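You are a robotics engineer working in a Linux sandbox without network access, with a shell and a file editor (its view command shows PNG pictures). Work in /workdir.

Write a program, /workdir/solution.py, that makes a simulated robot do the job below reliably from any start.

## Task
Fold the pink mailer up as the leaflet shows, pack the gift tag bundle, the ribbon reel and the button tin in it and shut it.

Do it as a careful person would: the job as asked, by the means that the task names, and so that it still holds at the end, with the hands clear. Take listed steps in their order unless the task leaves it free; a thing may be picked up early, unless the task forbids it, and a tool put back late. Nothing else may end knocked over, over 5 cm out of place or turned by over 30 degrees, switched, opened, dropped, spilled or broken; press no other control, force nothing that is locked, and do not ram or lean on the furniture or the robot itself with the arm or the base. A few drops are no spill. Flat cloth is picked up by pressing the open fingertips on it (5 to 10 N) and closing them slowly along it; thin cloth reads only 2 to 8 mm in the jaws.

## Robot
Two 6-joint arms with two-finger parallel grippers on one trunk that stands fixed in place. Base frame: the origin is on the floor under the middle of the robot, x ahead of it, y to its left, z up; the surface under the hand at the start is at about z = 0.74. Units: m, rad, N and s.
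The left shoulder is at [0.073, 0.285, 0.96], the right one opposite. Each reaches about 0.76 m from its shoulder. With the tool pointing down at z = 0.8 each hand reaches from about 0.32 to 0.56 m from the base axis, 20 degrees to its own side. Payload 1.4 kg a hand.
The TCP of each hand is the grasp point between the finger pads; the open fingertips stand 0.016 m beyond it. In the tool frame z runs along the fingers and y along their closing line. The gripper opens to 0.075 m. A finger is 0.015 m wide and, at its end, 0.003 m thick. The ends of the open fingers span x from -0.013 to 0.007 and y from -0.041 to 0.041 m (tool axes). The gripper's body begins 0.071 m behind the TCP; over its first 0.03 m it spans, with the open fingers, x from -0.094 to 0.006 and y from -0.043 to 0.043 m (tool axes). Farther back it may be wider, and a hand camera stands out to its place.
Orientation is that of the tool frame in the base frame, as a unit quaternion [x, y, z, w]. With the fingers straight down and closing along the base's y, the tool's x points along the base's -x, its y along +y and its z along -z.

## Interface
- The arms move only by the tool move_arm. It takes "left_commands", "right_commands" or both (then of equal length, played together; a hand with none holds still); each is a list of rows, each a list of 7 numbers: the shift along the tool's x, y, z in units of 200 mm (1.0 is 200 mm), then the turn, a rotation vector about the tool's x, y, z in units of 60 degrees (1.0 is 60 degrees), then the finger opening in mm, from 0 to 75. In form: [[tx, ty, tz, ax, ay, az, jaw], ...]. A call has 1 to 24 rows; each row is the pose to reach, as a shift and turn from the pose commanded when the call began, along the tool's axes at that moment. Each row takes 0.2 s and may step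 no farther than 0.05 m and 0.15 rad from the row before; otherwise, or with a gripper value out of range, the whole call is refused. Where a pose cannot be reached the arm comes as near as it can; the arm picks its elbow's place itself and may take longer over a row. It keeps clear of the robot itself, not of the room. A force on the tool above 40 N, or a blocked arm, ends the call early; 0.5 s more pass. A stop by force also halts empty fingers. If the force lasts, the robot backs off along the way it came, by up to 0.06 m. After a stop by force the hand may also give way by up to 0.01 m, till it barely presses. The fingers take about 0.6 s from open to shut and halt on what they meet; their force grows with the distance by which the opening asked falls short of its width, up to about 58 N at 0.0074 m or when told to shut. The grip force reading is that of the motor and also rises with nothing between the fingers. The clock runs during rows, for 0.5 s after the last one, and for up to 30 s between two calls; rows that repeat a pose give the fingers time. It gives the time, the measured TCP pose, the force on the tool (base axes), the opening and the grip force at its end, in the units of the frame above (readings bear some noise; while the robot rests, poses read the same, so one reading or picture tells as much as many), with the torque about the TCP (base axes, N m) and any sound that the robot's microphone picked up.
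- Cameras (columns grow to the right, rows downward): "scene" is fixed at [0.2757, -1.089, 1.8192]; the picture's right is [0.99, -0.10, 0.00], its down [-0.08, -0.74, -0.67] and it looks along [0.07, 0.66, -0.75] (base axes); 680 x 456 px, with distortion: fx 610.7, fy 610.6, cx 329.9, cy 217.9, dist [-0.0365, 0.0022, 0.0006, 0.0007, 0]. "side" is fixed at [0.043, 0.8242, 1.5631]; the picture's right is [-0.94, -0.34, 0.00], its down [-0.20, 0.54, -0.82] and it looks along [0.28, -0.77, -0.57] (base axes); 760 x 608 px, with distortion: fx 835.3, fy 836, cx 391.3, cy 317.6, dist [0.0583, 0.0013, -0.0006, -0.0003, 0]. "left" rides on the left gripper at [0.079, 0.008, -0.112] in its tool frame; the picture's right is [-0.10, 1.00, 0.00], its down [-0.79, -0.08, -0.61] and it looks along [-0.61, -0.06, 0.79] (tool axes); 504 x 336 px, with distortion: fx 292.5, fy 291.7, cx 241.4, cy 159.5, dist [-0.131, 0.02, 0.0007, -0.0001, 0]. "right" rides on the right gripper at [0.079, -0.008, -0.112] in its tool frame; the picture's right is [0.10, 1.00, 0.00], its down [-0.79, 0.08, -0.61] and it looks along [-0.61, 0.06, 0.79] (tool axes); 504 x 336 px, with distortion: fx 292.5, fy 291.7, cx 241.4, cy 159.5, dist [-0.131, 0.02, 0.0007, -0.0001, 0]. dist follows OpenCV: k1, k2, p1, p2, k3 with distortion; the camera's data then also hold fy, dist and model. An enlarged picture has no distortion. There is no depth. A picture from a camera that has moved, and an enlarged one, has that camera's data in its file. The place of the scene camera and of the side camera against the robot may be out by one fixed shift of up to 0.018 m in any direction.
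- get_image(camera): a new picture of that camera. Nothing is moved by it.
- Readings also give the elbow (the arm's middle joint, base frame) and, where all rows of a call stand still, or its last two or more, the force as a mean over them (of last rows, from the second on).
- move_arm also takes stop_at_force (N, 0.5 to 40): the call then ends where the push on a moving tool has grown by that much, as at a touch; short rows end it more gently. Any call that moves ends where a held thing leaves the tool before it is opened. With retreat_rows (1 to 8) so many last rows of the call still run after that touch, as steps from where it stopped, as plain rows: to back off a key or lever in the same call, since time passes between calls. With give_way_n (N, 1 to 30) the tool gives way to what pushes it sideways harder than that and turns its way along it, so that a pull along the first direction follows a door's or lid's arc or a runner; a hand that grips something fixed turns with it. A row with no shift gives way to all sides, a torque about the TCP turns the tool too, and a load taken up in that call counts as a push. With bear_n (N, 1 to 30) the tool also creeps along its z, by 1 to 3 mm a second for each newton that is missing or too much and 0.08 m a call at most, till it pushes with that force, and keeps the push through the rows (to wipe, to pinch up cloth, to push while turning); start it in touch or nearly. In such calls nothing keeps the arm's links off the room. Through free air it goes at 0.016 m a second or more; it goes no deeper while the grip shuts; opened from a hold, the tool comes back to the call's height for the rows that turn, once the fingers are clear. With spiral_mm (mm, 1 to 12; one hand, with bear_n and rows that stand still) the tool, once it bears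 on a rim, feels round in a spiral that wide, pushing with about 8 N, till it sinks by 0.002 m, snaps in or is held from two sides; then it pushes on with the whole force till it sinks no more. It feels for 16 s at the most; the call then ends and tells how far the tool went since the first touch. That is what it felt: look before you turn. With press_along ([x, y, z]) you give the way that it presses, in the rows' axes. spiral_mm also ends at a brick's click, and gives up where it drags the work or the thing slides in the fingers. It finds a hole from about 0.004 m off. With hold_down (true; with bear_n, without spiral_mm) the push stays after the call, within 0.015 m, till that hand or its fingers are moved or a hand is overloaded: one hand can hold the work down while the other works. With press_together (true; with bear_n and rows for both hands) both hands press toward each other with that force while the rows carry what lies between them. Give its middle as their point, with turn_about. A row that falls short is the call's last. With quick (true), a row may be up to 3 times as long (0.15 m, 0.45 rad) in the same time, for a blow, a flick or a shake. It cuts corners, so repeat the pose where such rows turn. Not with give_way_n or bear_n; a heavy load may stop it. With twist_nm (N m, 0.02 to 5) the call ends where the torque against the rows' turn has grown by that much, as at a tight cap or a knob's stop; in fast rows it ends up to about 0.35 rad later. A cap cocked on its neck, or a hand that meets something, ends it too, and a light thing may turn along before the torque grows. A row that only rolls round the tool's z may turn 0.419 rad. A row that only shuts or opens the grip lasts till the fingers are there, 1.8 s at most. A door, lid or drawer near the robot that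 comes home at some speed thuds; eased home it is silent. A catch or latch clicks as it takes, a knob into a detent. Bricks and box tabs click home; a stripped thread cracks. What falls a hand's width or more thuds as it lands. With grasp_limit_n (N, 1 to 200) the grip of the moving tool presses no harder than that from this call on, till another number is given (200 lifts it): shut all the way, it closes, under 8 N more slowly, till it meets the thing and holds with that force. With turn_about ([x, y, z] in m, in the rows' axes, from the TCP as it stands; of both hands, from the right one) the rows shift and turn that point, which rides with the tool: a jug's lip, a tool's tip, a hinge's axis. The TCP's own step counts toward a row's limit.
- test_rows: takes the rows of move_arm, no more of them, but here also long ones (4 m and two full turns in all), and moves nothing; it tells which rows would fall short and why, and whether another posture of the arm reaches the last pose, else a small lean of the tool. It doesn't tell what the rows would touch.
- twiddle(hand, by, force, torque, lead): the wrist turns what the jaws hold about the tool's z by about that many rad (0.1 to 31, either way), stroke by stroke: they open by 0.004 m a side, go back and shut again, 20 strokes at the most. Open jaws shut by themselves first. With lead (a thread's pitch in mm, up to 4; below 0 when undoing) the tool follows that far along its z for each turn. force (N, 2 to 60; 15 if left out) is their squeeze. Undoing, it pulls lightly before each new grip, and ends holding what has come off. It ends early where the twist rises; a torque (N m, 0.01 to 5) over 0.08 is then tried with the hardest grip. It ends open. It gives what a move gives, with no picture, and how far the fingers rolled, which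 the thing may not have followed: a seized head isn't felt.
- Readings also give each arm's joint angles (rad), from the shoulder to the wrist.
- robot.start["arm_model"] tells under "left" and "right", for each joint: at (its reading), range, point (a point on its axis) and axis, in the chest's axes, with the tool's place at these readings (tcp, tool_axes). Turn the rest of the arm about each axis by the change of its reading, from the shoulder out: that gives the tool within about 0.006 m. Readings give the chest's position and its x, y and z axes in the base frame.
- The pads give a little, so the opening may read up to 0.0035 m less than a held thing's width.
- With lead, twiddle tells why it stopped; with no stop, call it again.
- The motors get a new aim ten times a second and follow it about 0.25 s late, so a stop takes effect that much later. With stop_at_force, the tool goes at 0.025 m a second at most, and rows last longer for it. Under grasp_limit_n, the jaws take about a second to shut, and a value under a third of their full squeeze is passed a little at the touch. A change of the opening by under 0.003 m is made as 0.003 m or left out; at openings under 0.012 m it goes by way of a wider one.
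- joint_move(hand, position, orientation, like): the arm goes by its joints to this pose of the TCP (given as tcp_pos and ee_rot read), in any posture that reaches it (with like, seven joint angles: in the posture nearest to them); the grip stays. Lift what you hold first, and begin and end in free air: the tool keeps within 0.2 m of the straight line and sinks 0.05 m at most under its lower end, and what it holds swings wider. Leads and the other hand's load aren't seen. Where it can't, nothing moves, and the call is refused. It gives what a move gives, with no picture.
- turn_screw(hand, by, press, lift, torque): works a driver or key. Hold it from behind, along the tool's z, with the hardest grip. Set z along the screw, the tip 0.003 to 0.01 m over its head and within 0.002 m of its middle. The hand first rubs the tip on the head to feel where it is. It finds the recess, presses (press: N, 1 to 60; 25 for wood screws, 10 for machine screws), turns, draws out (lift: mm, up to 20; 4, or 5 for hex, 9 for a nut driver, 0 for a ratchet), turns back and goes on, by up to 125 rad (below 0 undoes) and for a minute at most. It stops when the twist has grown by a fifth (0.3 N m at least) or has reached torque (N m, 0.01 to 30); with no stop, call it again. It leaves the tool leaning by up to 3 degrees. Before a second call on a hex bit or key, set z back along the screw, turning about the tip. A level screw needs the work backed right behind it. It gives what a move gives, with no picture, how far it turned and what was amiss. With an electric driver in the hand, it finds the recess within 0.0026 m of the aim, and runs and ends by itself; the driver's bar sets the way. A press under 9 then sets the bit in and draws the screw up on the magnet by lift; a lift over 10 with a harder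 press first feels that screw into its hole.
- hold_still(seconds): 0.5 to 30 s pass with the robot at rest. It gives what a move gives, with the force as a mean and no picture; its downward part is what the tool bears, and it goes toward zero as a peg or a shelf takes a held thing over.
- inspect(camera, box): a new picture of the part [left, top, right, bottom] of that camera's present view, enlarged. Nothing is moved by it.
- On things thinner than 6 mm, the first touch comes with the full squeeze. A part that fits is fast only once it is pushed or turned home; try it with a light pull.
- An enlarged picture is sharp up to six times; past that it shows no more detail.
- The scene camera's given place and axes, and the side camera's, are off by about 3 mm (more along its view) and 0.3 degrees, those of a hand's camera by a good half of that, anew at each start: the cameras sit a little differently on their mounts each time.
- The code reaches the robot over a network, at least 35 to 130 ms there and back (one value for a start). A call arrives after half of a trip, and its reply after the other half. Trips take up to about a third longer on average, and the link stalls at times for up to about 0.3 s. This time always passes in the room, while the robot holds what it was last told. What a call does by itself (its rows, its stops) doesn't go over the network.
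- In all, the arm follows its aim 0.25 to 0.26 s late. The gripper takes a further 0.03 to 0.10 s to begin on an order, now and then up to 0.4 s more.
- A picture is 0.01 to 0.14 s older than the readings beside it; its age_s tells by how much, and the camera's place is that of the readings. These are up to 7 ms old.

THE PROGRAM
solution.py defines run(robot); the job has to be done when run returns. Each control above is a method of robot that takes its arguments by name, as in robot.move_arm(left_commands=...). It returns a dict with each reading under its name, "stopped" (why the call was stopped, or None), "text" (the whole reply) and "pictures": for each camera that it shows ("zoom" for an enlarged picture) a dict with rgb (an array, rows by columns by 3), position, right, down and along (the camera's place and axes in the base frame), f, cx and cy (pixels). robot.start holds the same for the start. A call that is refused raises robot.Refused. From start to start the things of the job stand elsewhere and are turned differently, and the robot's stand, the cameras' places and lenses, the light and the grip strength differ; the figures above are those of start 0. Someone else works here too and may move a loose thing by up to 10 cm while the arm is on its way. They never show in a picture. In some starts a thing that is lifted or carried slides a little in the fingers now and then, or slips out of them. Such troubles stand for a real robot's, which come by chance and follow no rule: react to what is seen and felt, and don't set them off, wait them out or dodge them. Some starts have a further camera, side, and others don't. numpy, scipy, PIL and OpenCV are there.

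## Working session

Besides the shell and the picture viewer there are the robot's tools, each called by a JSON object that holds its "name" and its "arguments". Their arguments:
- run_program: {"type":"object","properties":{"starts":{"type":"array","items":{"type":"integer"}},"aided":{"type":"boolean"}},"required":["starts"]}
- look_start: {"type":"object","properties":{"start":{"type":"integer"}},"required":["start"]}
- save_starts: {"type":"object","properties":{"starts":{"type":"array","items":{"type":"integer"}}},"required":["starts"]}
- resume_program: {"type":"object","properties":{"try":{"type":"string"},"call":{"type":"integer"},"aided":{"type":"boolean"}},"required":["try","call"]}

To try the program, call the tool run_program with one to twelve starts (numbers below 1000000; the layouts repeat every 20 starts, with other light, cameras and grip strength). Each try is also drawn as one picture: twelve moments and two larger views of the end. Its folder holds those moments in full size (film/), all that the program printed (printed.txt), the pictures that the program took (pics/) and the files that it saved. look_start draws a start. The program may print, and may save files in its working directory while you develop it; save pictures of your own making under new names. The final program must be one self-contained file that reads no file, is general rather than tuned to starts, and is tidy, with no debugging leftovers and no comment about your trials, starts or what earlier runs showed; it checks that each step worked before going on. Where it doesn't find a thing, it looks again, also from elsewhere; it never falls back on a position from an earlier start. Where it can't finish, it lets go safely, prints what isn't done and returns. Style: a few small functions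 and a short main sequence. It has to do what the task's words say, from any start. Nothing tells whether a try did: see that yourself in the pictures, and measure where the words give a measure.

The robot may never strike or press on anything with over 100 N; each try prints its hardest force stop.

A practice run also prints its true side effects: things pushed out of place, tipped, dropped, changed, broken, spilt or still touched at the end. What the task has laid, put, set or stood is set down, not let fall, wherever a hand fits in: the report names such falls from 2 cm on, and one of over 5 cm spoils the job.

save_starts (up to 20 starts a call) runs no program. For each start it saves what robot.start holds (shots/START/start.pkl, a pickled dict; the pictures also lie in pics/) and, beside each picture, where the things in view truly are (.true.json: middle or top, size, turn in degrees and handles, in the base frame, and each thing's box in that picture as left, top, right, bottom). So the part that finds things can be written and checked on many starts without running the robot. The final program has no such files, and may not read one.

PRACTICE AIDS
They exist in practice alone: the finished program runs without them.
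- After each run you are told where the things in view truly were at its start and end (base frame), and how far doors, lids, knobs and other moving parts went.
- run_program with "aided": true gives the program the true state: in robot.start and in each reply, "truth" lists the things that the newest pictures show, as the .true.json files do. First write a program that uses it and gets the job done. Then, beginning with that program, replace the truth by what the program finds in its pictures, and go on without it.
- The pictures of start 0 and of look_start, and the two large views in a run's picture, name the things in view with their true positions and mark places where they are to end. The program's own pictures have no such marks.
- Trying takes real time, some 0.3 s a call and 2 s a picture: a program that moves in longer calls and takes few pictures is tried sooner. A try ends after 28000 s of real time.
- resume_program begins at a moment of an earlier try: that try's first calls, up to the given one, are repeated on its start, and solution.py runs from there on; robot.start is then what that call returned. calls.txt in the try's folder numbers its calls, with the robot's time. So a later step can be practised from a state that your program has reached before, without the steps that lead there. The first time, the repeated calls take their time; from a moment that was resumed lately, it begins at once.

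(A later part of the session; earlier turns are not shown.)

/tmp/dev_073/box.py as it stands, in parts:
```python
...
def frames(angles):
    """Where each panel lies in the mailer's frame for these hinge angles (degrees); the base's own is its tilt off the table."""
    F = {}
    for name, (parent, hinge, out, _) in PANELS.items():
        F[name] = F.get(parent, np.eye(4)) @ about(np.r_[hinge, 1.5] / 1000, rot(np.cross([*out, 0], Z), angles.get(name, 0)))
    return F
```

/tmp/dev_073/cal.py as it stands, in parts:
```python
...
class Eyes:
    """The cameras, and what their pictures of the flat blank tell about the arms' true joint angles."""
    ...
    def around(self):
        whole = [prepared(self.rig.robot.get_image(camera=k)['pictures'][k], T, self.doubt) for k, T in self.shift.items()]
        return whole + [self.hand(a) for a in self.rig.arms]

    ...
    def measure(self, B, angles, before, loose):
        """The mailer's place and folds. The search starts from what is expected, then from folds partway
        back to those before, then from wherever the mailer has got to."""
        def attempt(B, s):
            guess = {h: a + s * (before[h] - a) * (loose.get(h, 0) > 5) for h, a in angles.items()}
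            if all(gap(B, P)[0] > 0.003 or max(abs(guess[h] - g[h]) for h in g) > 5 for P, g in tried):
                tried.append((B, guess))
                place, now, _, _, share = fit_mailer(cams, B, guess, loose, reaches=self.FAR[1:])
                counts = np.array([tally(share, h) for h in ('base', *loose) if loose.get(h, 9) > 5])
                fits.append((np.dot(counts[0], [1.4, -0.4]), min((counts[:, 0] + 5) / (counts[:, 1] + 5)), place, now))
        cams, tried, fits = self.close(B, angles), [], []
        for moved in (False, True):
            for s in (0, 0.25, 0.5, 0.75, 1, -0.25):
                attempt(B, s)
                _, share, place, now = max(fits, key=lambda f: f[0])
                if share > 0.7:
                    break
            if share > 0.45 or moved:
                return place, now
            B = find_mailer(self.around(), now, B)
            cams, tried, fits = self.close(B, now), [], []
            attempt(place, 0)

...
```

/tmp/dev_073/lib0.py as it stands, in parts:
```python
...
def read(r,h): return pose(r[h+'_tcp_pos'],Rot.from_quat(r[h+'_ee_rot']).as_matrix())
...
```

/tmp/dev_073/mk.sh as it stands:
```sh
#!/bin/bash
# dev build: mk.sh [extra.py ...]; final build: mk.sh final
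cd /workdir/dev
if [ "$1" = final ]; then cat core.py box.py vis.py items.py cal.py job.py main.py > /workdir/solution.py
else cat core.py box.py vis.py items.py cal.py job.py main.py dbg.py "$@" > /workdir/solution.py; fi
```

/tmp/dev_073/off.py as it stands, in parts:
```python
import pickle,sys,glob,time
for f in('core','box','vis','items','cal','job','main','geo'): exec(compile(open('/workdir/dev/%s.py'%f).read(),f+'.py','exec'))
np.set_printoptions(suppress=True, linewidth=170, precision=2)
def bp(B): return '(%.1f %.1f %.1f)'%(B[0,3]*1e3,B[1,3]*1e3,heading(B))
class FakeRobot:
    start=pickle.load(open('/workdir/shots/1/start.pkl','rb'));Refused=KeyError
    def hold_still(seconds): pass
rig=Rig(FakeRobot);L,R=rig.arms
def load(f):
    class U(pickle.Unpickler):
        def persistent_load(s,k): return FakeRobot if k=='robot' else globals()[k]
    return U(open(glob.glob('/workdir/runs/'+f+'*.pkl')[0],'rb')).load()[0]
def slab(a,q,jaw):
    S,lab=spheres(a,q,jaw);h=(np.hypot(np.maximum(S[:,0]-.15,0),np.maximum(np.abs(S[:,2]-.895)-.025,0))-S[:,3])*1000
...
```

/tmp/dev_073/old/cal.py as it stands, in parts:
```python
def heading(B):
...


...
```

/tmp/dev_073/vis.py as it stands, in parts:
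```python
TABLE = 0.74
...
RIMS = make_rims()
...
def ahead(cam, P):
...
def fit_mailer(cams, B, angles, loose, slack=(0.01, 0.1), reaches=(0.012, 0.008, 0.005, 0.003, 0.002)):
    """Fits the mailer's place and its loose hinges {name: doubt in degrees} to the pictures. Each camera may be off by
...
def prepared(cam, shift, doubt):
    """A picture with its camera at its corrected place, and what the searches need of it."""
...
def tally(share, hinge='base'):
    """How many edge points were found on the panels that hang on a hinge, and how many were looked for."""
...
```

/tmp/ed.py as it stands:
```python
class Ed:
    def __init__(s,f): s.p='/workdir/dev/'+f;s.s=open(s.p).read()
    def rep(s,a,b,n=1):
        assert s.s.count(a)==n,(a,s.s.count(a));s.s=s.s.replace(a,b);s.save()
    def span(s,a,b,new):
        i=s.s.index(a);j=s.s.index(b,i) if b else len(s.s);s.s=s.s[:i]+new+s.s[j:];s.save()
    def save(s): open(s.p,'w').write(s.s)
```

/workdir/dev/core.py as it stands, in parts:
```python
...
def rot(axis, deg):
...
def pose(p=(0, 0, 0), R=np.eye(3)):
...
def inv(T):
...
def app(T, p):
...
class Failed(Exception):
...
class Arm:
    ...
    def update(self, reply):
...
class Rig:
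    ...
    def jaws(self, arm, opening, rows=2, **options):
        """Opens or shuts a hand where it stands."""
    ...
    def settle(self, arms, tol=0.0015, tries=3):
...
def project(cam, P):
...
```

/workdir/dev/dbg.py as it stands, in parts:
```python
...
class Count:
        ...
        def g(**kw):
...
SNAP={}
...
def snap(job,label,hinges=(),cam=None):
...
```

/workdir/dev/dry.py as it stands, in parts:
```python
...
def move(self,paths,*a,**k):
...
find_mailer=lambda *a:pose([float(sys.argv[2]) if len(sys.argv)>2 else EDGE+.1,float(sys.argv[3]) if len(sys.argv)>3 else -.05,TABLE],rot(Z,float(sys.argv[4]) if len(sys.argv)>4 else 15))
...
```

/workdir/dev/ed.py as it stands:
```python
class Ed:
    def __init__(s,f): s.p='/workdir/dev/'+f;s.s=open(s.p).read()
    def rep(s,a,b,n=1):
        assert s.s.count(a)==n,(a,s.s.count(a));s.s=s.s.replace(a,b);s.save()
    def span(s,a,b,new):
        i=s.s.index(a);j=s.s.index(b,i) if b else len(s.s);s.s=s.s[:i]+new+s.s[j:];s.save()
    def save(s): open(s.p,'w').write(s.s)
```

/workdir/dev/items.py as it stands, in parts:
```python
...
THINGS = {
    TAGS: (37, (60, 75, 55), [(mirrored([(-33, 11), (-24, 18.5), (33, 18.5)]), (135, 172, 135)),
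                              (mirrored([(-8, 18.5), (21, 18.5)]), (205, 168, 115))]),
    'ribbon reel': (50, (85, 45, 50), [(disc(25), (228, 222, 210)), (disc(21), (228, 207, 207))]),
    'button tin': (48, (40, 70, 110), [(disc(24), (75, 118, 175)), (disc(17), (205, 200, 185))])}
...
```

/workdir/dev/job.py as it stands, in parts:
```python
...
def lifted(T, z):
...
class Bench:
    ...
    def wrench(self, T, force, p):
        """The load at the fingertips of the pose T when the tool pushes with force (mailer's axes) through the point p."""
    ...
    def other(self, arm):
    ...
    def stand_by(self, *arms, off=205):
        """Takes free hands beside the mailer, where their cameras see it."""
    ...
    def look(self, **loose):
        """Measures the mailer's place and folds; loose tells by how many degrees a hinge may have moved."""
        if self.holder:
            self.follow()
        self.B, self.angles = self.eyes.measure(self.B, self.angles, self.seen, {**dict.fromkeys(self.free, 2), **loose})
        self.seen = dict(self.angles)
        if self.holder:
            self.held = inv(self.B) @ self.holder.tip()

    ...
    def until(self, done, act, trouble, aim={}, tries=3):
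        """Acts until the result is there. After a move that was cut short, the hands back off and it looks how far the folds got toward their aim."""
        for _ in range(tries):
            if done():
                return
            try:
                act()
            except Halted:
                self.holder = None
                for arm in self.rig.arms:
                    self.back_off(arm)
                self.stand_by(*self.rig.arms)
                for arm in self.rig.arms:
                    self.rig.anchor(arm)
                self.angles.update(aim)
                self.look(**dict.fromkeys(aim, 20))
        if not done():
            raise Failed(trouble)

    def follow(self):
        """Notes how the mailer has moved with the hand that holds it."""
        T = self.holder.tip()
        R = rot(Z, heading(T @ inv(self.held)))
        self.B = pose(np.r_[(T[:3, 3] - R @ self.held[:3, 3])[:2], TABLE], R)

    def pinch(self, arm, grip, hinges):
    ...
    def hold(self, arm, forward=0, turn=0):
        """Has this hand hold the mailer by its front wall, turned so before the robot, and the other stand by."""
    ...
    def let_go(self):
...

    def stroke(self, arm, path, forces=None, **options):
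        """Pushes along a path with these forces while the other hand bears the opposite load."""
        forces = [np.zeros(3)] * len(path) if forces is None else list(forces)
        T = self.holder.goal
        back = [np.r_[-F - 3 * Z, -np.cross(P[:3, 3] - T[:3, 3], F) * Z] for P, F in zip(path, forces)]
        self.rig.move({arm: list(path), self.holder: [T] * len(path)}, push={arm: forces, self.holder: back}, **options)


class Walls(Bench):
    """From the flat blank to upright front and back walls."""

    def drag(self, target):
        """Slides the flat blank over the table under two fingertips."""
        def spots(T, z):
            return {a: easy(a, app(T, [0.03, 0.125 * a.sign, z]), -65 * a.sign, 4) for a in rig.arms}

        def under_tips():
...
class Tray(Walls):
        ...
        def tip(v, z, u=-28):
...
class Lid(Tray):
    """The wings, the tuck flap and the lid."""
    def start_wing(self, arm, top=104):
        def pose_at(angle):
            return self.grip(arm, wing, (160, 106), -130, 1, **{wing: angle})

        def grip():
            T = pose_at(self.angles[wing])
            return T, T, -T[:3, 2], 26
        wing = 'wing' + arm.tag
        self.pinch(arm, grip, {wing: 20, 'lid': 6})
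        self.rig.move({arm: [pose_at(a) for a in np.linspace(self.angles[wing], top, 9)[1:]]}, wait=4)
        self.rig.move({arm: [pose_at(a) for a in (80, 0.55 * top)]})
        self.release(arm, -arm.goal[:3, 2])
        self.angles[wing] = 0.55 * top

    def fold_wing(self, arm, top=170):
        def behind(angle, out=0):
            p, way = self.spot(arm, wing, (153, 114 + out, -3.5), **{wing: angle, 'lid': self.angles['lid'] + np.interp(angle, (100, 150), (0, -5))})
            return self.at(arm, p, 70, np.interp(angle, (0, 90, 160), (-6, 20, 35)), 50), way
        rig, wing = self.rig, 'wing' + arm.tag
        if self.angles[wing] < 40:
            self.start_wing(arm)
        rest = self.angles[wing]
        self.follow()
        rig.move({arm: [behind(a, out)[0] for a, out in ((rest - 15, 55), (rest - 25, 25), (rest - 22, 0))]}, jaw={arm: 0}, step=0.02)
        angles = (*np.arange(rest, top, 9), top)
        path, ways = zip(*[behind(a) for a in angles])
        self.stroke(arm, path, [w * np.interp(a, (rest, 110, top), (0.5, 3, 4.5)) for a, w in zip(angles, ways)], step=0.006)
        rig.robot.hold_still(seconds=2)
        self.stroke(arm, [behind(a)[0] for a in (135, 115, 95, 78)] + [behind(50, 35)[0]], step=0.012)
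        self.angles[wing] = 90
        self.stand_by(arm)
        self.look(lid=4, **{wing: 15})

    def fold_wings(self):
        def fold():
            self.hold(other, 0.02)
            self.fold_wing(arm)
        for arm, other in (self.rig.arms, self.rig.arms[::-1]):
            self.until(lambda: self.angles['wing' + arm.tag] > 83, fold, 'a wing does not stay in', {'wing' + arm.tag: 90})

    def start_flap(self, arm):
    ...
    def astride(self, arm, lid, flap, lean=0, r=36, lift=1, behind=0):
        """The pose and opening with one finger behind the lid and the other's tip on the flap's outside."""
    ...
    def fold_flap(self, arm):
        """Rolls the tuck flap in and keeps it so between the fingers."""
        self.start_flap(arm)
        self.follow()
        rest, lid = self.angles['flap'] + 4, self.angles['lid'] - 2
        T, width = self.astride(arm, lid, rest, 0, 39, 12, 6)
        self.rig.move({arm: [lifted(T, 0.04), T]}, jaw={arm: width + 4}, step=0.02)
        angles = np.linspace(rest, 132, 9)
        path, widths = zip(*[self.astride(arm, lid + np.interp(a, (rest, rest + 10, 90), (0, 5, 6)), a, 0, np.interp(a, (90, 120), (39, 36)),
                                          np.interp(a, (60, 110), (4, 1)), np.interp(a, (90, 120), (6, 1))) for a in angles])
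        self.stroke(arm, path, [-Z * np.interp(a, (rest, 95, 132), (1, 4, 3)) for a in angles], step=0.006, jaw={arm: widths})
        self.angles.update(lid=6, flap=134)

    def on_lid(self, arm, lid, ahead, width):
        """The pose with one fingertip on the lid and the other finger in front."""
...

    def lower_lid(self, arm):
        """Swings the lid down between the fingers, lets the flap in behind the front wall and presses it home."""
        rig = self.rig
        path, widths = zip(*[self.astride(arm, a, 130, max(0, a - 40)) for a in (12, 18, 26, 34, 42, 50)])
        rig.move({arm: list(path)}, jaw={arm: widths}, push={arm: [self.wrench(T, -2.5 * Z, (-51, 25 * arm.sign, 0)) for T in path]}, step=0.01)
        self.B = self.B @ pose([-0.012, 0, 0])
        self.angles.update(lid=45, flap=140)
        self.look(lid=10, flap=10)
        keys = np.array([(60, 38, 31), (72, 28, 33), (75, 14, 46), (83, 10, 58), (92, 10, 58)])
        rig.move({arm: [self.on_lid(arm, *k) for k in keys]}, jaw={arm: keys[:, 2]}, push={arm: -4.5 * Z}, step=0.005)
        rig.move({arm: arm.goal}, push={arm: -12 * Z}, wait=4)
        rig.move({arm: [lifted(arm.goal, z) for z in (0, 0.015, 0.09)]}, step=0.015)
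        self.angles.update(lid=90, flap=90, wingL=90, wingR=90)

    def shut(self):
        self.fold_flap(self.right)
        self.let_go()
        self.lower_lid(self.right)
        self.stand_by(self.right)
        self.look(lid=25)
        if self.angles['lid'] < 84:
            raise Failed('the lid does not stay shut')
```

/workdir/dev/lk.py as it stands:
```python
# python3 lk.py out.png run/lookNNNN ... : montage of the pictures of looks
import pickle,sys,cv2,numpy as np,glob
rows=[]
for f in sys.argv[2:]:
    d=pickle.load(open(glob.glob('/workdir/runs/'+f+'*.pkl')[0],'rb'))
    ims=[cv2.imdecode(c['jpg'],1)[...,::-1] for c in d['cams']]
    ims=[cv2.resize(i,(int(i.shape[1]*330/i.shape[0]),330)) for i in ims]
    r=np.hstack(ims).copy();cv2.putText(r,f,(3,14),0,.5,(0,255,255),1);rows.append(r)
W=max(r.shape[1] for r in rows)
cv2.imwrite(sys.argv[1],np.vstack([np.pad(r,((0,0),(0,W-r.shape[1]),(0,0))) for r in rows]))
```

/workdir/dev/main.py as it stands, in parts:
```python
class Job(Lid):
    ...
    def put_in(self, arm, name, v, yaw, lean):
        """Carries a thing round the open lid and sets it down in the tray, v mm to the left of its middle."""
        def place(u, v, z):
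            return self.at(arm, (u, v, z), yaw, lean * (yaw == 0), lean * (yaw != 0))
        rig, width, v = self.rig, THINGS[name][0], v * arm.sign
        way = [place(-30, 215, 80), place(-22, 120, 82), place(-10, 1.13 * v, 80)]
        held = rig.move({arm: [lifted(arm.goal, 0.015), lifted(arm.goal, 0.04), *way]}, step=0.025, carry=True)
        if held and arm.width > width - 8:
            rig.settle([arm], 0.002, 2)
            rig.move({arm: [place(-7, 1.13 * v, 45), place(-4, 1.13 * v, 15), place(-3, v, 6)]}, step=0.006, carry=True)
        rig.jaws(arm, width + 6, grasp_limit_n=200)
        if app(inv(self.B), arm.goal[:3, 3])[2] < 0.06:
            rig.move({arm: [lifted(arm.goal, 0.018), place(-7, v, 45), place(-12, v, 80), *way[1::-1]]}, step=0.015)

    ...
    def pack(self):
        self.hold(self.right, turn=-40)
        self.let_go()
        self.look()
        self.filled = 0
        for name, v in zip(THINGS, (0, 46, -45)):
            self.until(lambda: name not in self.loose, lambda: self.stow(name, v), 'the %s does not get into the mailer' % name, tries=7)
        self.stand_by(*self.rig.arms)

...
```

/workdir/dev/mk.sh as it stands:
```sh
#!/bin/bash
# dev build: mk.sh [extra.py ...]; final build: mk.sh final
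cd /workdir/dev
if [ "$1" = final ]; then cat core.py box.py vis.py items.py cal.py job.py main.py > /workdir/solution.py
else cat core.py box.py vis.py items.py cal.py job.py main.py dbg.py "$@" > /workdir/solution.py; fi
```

```bash
cd /workdir/dev; cat > lkl.py <<'EOF'
exec(open('/workdir/dev/off.py').read())
def look(f):
    d=pickle.load(open(glob.glob('/workdir/runs/'+f+'*.pkl')[0],'rb'))
    d['cams']=[prepared({**c,'rgb':cv2.imdecode(c['jpg'],1)},np.eye(4),c['doubt']) for c in d['cams']]
    return d
EOF
cat > /tmp/t2.py <<'EOF'
exec(open('/workdir/dev/lkl.py').read())
def outline(cam,B,angles):
    m=np.zeros(cam['hint'].shape,np.uint8)
    for name,T in frames(angles).items():
        P=app(B@T,RIMS[name][0][::3])
        if ahead(cam,P).all(): cv2.fillPoly(m,[np.int32(project(cam,P))],1)
    return (cam['hint']*m).sum()*((B[:3,3]-cam['position'])@cam['along']/cam['f'])**2*1e4
for f in('075_start64/look0612','075_start68/look0575','075_start72/look0604','075_start70/look0804','075_start70/look0790','075_start64/look0590'):
    d=look(f);B,ang=d['fit'];print(f,d['at'].get('lid'),d['at'].get('flap'),len(d['cams']))
    t=time.time()
    print(' sil',[(l,round(sum(outline(c,B,{**ang,'lid':l,'flap':90}) for c in d['cams']))) for l in range(0,95,10)],round(time.time()-t,1))
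    out=[]
    for l in(15,35,55,75,90):
        t=time.time()
        pl,now,_,_,sh=fit_mailer(d['cams'],B,{**ang,'lid':l,'flap':85},{'lid':10,'flap':10},reaches=Eyes.FAR[1:])
        out.append('%d->%.0f/%.0f %.0f %s'%(l,now['lid'],now['flap'],np.dot(tally(sh),[1.4,-.4]),tally(sh,'lid')))
    print(' ',out,round(time.time()-t,1))
d=look('075_start70/look0664');B,ang,before,loose=d['prior']
for w in(70,80,85,90,95,100,105):
    pl,now,_,_,sh=fit_mailer(d['cams'],B,{**ang,'wingL':w},loose,reaches=Eyes.FAR[1:]);p2,n2,_,_,s2=fit_mailer(d['cams'],B,{**ang,'wingL':w},loose,reaches=Eyes.FAR[3:])
    print(w,round(now['wingL']),tally(sh,'wingL'),tally(sh),'|',round(n2['wingL']),tally(s2,'wingL'),tally(s2))
EOF
python3 /tmp/t2.py; python3 lk.py /tmp/a.png 075_start70/look0664 075_start70/look0790 075_start70/look0804
```

```text
075_start64/look0612 None 82.5 4
 sil [(0, 294), (10, 334), (20, 341), (30, 335), (40, 332), (50, 333), (60, 337), (70, 343), (80, 350), (90, 354)] 0.0
  ['15->16/84 479 [194 263]', '35->35/96 280 [ 78 291]', '55->61/94 174 [100 343]', '75->88/85 291 [192 340]', '90->88/85 311 [192 339]'] 0.2
075_start68/look0575 None 82.9 4
 sil [(0, 373), (10, 414), (20, 455), (30, 424), (40, 397), (50, 386), (60, 383), (70, 388), (80, 398), (90, 405)] 0.0
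  ['15->20/81 611 [270 408]', '35->33/82 323 [ 31 253]', '55->57/85 336 [ 79 357]', '75->86/73 341 [171 402]', '90->85/73 336 [172 404]'] 0.2
075_start72/look0604 None None 4
 sil [(0, 504), (10, 569), (20, 608), (30, 537), (40, 509), (50, 496), (60, 491), (70, 495), (80, 505), (90, 512)] 0.0
  ['15->17/78 760 [345 543]', '35->31/90 394 [ 27 315]', '55->55/74 414 [116 419]', '75->85/78 377 [196 456]', '90->85/78 378 [194 455]'] 0.2
075_start70/look0804 82.7 95.0 4
 sil [(0, 303), (10, 327), (20, 354), (30, 379), (40, 402), (50, 412), (60, 424), (70, 440), (80, 457), (90, 465)] 0.0
  ['15->14/80 26 [ 25 515]', '35->39/90 157 [ 95 415]', '55->62/98 266 [194 504]', '75->84/82 347 [237 423]', '90->84/82 344 [236 423]'] 0.2
075_start70/look0790 53.0 112.5 4
 sil [(0, 357), (10, 389), (20, 430), (30, 497), (40, 530), (50, 553), (60, 554), (70, 539), (80, 531), (90, 527)] 0.0
  ['15->20/85 79 [ 94 617]', '35->35/91 164 [100 504]', '55->54/85 362 [261 477]', '75->74/81 174 [160 503]', '90->92/84 304 [203 290]'] 0.2
075_start64/look0590 32.9 145.3 4
 sil [(0, 282), (10, 350), (20, 414), (30, 457), (40, 451), (50, 430), (60, 418), (70, 413), (80, 415), (90, 415)] 0.0
  ['15->17/83 108 [ 86 413]', '35->35/83 267 [176 341]', '55->50/81 171 [108 313]', '75->75/86 206 [139 275]', '90->87/86 248 [183 283]'] 0.2
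70 92 [ 86 144] [ 598 1067] | 75 [ 66 138] [ 526 1055]
80 93 [ 86 144] [ 601 1066] | 93 [ 79 145] [ 541 1060]
85 93 [ 86 144] [ 594 1066] | 93 [ 82 145] [ 540 1058]
90 93 [ 86 144] [ 598 1067] | 93 [ 83 146] [ 539 1059]
95 93 [ 86 145] [ 599 1068] | 93 [ 82 146] [ 537 1060]
100 93 [ 86 145] [ 596 1068] | 93 [ 82 146] [ 540 1062]
105 93 [ 86 145] [ 595 1068] | 93 [ 79 146] [ 541 1062]
```

View /tmp/a.png

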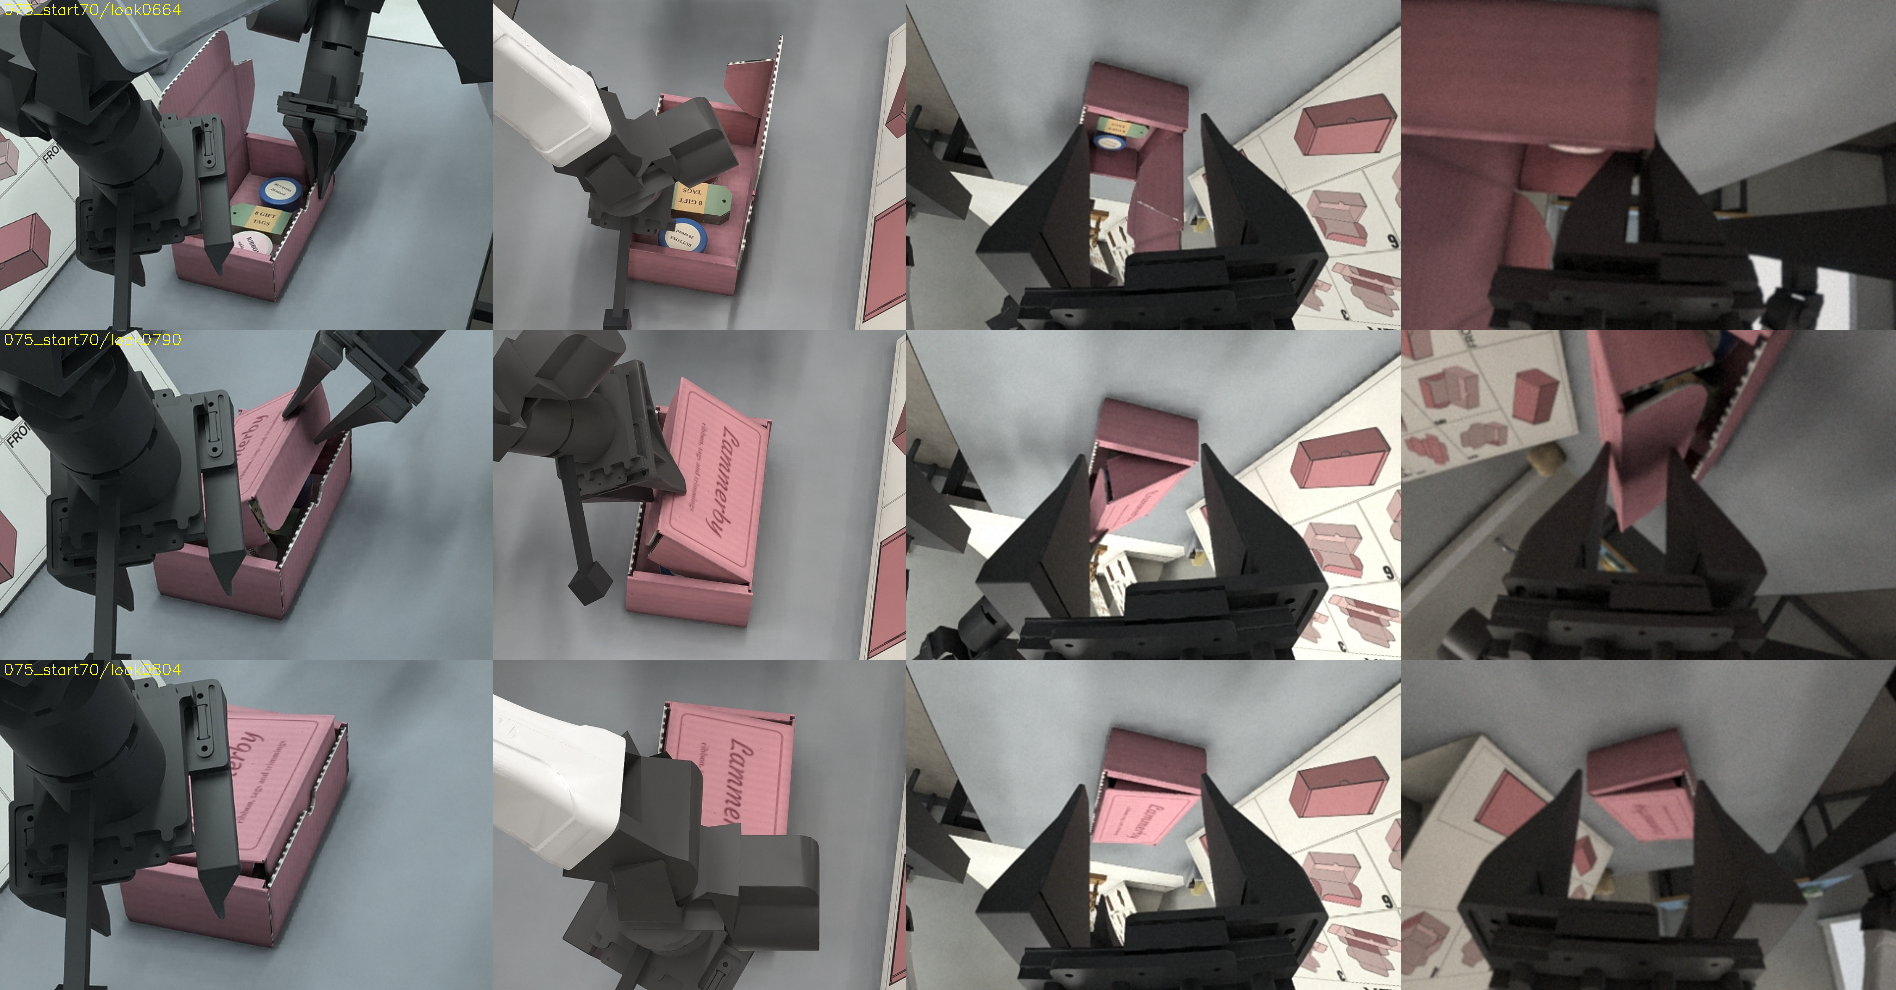

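```bash
cd /workdir/dev; cat > /tmp/t3.py <<'EOF'
exec(open('/workdir/dev/lkl.py').read())
part=int(sys.argv[1]);out=[]
fs=sorted(glob.glob('/workdir/runs/075_start*/look*.pkl')+glob.glob('/workdir/runs/074_start*/look*.pkl'))[part::2]
for f in fs:
    d=look(f[14:-4]);B,angles,before,loose=d['prior']
    if max(loose.values())<=5: continue
    tried=[];fits=[]
    for s in (0, 0.25, 0.5, 0.75, 1, -0.25):
        guess = {h: a + s * (before[h] - a) * (loose.get(h, 0) > 5) for h, a in angles.items()}
        if all(max(abs(guess[h] - g[h]) for h in g) > 5 for g in tried):
            tried.append(guess);place, now, _, _, share = fit_mailer(d['cams'], B, guess, loose, reaches=Eyes.FAR[1:]);fits.append((s,place,now,share))
    out.append((f[14:-4],d['who'],d['prior'],d['at'],fits))
pickle.dump(out,open('/tmp/reg%d.pkl'%part,'wb'))
EOF
(OMP_NUM_THREADS=1 python3 /tmp/t3.py 0 & OMP_NUM_THREADS=1 python3 /tmp/t3.py 1; wait); cat > /tmp/t4.py <<'EOF'
exec(open('/workdir/dev/off.py').read())
D=sum([pickle.load(open('/tmp/reg%d.pkl'%i,'rb')) for i in(0,1)],[]);print(len(D))
for early in(.7,2):
  for pen in(0,5,10,20):
    bad=[]
    for f,who,(B,angles,before,loose),at,fits in D:
        sc=[]
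        for s,place,now,share in fits:
            counts = np.array([tally(share, h) for h in ('base', *loose) if loose.get(h, 9) > 5])
            sc.append((np.dot(counts[0],[1.4,-.4])-pen*sum(abs(now[h]-angles[h])/loose[h] for h in loose if loose[h]>5),min((counts[:, 0] + 5) / (counts[:, 1] + 5)),now))
            b=max(sc,key=lambda x:x[0])
            if b[1]>early: break
        e=[(h,round(b[2][h]),round(at[h])) for h in loose if loose[h]>5 and h in at and abs(b[2][h]-at[h])>6 and not h.startswith(('top','inner'))]
        if e: bad.append((f[4:],who.split('/')[0],e))
    print(early,pen,len(bad))
    if (early,pen) in((.7,0),(2,10)):
        for b in sorted(bad): print('   ',*b)
EOF
python3 /tmp/t4.py
```

```text
315
0.7 0 12
    start40/look0208 fold [('front earL', -2, 92)]
    start40/look0247 fold [('front earR', 102, 93)]
    start49/look0346 fold [('front earR', 98, 91)]
    start61/look0182 fold [('back', 89, 79)]
    start61/look0574 lower_lid [('flap', 179, 143)]
    start64/look0237 fold [('front earR', 101, 95)]
    start70/look0790 lower_lid [('flap', 125, 112)]
    start71/look0270 fold [('front earR', 99, 91)]
    start72/look0212 fold [('front earL', 99, 93)]
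    start74/look0271 fold [('front earR', 106, 93)]
    start79/look0163 raise_base [('front', 19, 11)]
    start79/look0208 raise_base [('base', 7, 29)]
0.7 5 9
0.7 10 9
0.7 20 9
2 0 12
2 5 9
2 10 9
    start40/look0247 fold [('front earR', 102, 93)]
    start49/look0346 fold [('front earR', 98, 91)]
    start61/look0182 fold [('back', 89, 79)]
    start64/look0237 fold [('front earR', 101, 95)]
    start70/look0790 lower_lid [('flap', 125, 112)]
    start71/look0270 fold [('front earR', 99, 91)]
    start72/look0212 fold [('front earL', 100, 93)]
    start74/look0271 fold [('front earR', 106, 93)]
    start79/look0163 raise_base [('front', 19, 11)]
2 20 9
```

```bash
cd /workdir/dev; cat > e1.py <<'EOF'
from ed import Ed
c=Ed('cal.py')
c.span("                counts = np.array([tally","            B = find_mailer(self.around(), now, B)",'''                counts = np.array([tally(share, h) for h in ('base', *unsure)])
                surprise = sum(abs(now[h] - angles[h]) / loose[h] for h in unsure)
                fits.append((np.dot(counts[0], [1.4, -0.4]) - 10 * surprise, min((counts[:, 0] + 5) / (counts[:, 1] + 5)), place, now))
        cams, tried, fits, unsure = self.close(B, angles), [], [], [h for h in loose if loose[h] > 5]
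        for moved in (False, True):
            for s in (0, 0.25, 0.5, 0.75, 1, -0.25):
                attempt(B, s)
            _, share, place, now = max(fits, key=lambda f: f[0])
            if share > 0.45 or moved:
                return place, now
''')
c.rep("(loose.get(h, 0) > 5) for h, a in angles.items()}","(h in unsure) for h, a in angles.items()}")
j=Ed('job.py')
j.rep("""        if self.holder:
            self.follow()
        self.B, self.angles = self.eyes""","""        self.follow()
        self.B, self.angles = self.eyes""")
j.rep("""        T = self.holder.tip()
        R = rot(Z, heading(T @ inv(self.held)))
        self.B = pose(np.r_[(T[:3, 3] - R @ self.held[:3, 3])[:2], TABLE], R)
""","""        if self.holder:
            T = self.holder.tip()
            R = rot(Z, heading(T @ inv(self.held)))
            self.B = pose(np.r_[(T[:3, 3] - R @ self.held[:3, 3])[:2], TABLE], R)
""")
j.span("    def stroke(self, arm, path","class Walls",'''    def stroke(self, arm, path, forces=None, **options):
        """Pushes along a path with these forces while the hand that holds the mailer bears the opposite load."""
        paths, pushes = {arm: list(path)}, {arm: [np.zeros(3)] * len(path) if forces is None else list(forces)}
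        if self.holder:
            T = self.holder.goal
            paths[self.holder] = [T] * len(path)
            pushes[self.holder] = [np.r_[-F - 3 * Z, -np.cross(P[:3, 3] - T[:3, 3], F) * Z] for P, F in zip(path, pushes[arm])]
        self.rig.move(paths, push=pushes, **options)


''')
j.rep("""        if not done():
            raise Failed(trouble)
""","""        if trouble and not done():
            raise Failed(trouble)
""")
j.rep("""            self.until(lambda: self.angles['wing' + arm.tag] > 83, fold, 'a wing does not stay in', {'wing' + arm.tag: 90})
""","""            wing = 'wing' + arm.tag
            for least, trouble in ((94, None), (90, 'a wing does not stay in')):
                self.until(lambda: self.angles[wing] > least, fold, trouble, {wing: 96}, 2)
""")
j.rep("        self.angles[wing] = 90\n","        self.angles[wing] = 96\n")
j.rep("self.look(lid=4, **{wing: 15})","self.look(lid=4, **{wing: 10})")
j.rep("""        self.start_flap(arm)
        self.follow()
""","""        if self.angles['flap'] < 40:
            self.hold(self.other(arm), 0.02)
            self.start_flap(arm)
        self.follow()
""")
j.rep("self.rig.move({arm: [lifted(T, 0.04), T]}, jaw={arm: width + 4}, step=0.02)","self.rig.move({arm: [T @ pose([0, 0, -0.045]), T]}, jaw={arm: width + 4}, step=0.02)")
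j.rep("        self.angles.update(lid=6, flap=134)\n","        self.angles.update(lid=lid + 8, flap=126)\n")
j.span("    def lower_lid(self, arm):",None,'''    def lower_lid(self, arm):
        """Swings the lid down between the fingers, lets the flap in behind the front wall and presses it home."""
        rig = self.rig
        path, widths = zip(*[self.astride(arm, a, 130, max(0, a - 40)) for a in np.linspace(min(self.angles['lid'] + 6, 45), 50, 6)])
        rig.move({arm: list(path)}, jaw={arm: widths}, push={arm: [self.wrench(T, -2.5 * Z, (-51, 25 * arm.sign, 0)) for T in path]}, step=0.01)
        self.angles.update(lid=48, flap=122)
        self.look(lid=10, flap=8)
        if self.angles['lid'] > 41:
            keys = np.array([(60, 38, 31), (72, 28, 33), (75, 14, 46), (83, 10, 58), (92, 10, 58)])
            rig.move({arm: [self.on_lid(arm, *k) for k in keys]}, jaw={arm: keys[:, 2]}, push={arm: -4.5 * Z}, step=0.005)
            rig.move({arm: arm.goal}, push={arm: -12 * Z}, wait=4)
        rig.move({arm: [arm.goal @ pose([0, 0, -d]) for d in (0, 0.015, 0.09)]}, step=0.015)

    def press_lid(self, arm):
        def over(z):
            return self.at(arm, (-32, 0, z), 90, 8, 20)
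        self.rig.move({arm: [over(150), over(110)]}, jaw={arm: 0}, free=True)
        self.rig.move({arm: over(56)}, push={arm: -4 * Z}, step=0.008)
        self.rig.move({arm: over(56)}, push={arm: -16 * Z}, wait=5)
        self.rig.move({arm: [over(z) for z in (56, 70, 130)]}, step=0.02)

    def shut(self):
        def close():
            if self.angles['lid'] < 62:
                self.fold_flap(arm)
                self.let_go()
                self.lower_lid(arm)
            else:
                self.press_lid(arm)
            self.stand_by(arm, self.other(arm), off=260)
            self.angles.update(aim)
            self.seen.update(lid=10, flap=80)
            self.look(lid=25, flap=10)
        arm, aim = self.right, {'lid': 90, 'flap': 90}
        self.until(lambda: self.angles['lid'] > 87, close, None, aim, 3)
        self.until(lambda: self.angles['lid'] > 83, close, 'the lid does not stay shut', aim, 1)
''')
m=Ed('main.py')
m.span("        way = [place(-30, 215, 80)","        rig.jaws(arm, width + 6",'''        wide = v + 7 * np.sign(v)
        way = [place(-30, 215, 80), place(-22, 120, 82), place(-10, wide, 80)]
        held = rig.move({arm: [lifted(arm.goal, 0.015), lifted(arm.goal, 0.04), *way]}, step=0.025, carry=True)
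        if held and arm.width > width - 8:
            rig.settle([arm], 0.002, 2)
            if rig.move({arm: [place(-7, wide, 45), place(-4, wide, 12), place(-3, v, 6.5)]}, step=0.006, carry=True):
                rig.settle([arm], 0.002, 2)
''')
m.rep("zip(THINGS, (0, 46, -45))","zip(THINGS, (0, 43.5, -42.5))")
EOF
python3 e1.py; grep -n "def measure" -A28 cal.py; python3 dry.py 0.705; grep -h "put_in\|covered" ../runs/075_start64/log.txt | cut -c1-110
```

```text
45:    def measure(self, B, angles, before, loose):
46-        """The mailer's place and folds. The search starts from what is expected, then from folds partway
47-        back to those before, then from wherever the mailer has got to."""
48-        def attempt(B, s):
49-            guess = {h: a + s * (before[h] - a) * (h in unsure) for h, a in angles.items()}
50-            if all(gap(B, P)[0] > 0.003 or max(abs(guess[h] - g[h]) for h in g) > 5 for P, g in tried):
51-                tried.append((B, guess))
52-                place, now, _, _, share = fit_mailer(cams, B, guess, loose, reaches=self.FAR[1:])
53-                counts = np.array([tally(share, h) for h in ('base', *unsure)])
54-                surprise = sum(abs(now[h] - angles[h]) / loose[h] for h in unsure)
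55-                fits.append((np.dot(counts[0], [1.4, -0.4]) - 10 * surprise, min((counts[:, 0] + 5) / (counts[:, 1] + 5)), place, now))
56-        cams, tried, fits, unsure = self.close(B, angles), [], [], [h for h in loose if loose[h] > 5]
57-        for moved in (False, True):
58-            for s in (0, 0.25, 0.5, 0.75, 1, -0.25):
59-                attempt(B, s)
60-            _, share, place, now = max(fits, key=lambda f: f[0])
61-            if share > 0.45 or moved:
62-                return place, now
63-            B = find_mailer(self.around(), now, B)
64-            cams, tried, fits = self.close(B, now), [], []
65-            attempt(place, 0)
66-
67-    def against_blank(self, cam, B, keep_turn=False):
68-        """The correction of a camera that makes its picture show the flat blank at B, and how sure it is; or None."""
69-        found = find_mailer([cam], {}, B)
70-        for guess in (B, pose(found[:3, 3], B[:3, :3]) if keep_turn else found):
71-            _, _, (shift,), info, share = fit_mailer([cam], guess, {}, {}, (1e-6, 1e-6), self.FAR)
72-            good, every = tally(share)
73-            if good > 50 and good > 0.55 * every:
survey                     arms=3(finger/finger)
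flip_front                 joint=9(RJ4)
raise_base                 arms=13(rail/finger) box=14(Rfinger:front)
fold_front/bend            table=-7(Rrail)
let_go/release             arms=-1(finger/finger)
hold/stand_by              joint=9(LJ4)
fold_ear                   joint=9(LJ4)
seat_tab                   arms=13(finger/finger) box=11(Lfinger:flap)
put_in                     boxj5=13(Rj5:flap [ -3. -43.   7.]) boxrail=10(Rrail:lid [-3. 44.  7.]) boxfinger=3(Rfinger:wingL [-3. 44.  7.])
stow/stand_by              joint=9(LJ4)
pack/stand_by              joint=9(LJ4)
start_flap                 arms=3(finger/finger)
fold_flap                  arms=12(j5/finger) joint=9(RJ4)
rows 2307.5 -> 461.5 s
 373 ~put_in:1427 L (-11 -2 79) e(-1 -2 -1) F(-4 -0 0) w35.6
 374 ~put_in:1429 L (-11 1 80) e(-1 1 -0) F(-5 1 -1) w35.6
 375 ~put_in:1430 L (3 0 15) e(6 0 9) F(-5 1 6) w35.6
 376 ~put_in:1431 L (1 1 8) e(4 1 2) F(-2 0 2) w42.6
 377 ~put_in:1433 L (-32 215 80) e(-2 -0 -0) F(-7 -4 -0) w42.6
 384 covered 2760 tag(-6 -0 11) reel(242 -285 8) tin(341 -357 8)
 400 ~put_in:1427 R (-8 57 82) e(2 5 2) F(-1 -9 0) w48.7
 401 ~put_in:1429 R (-10 48 80) e(-0 -4 0) F(1 4 -2) w48.7
 402 ~put_in:1429 R (-11 52 81) e(-1 -0 1) F(1 5 0) w48.7
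 403 ~put_in:1430 R (-3 50 11) e(0 4 5) F(1 8 2) w48.7
 404 ~put_in:1431 R (-3 50 10) e(0 4 4) F(0 7 -0) w55.7
 406 ~put_in:1433 R (-29 -213 80) e(1 2 -0) F(0 6 -1) w55.7
 413 covered 5004 tag(-6 0 11) reel(-4 44 11) tin(338 -363 8)
 429 ~put_in:1427 R (-7 -49 82) e(3 2 2) F(-1 -6 -0) w47.3
 430 ~put_in:1429 R (-11 -56 78) e(-1 -5 -2) F(1 1 2) w47.3
 431 ~put_in:1429 R (-9 -46 84) e(1 5 4) F(-1 -6 0) w47.3
 432 ~put_in:1430 R (-3 -41 8) e(-0 4 2) F(-3 -7 3) w47.3
 433 ~put_in:1431 R (-3 -38 8) e(0 7 2) F(-2 -5 2) w54.3
 434 ~put_in:1433 R (-27 -213 80) e(3 2 -0) F(1 5 -1) w54.3
 441 covered 6952 tag(-7 1 11) reel(-5 45 11) tin(-4 -49 11)
```

```bash
cd /workdir/dev; cat > x1.py <<'EOF'
TRACE|={'put_in','fold_side','lower_lid','press_lid','raise_base','flip_front'}
SNAP.update(lower_lid=('lid','flap'))
_shut=Lid.shut
def shut(self):
    try: _shut(self)
    finally:
        self.rig.robot.hold_still(seconds=5);snap(self,'end',('lid','flap','wingL','wingR','base'))
Lid.shut=shut
EOF
./mk.sh x1.py
```

```text
(no output)
```

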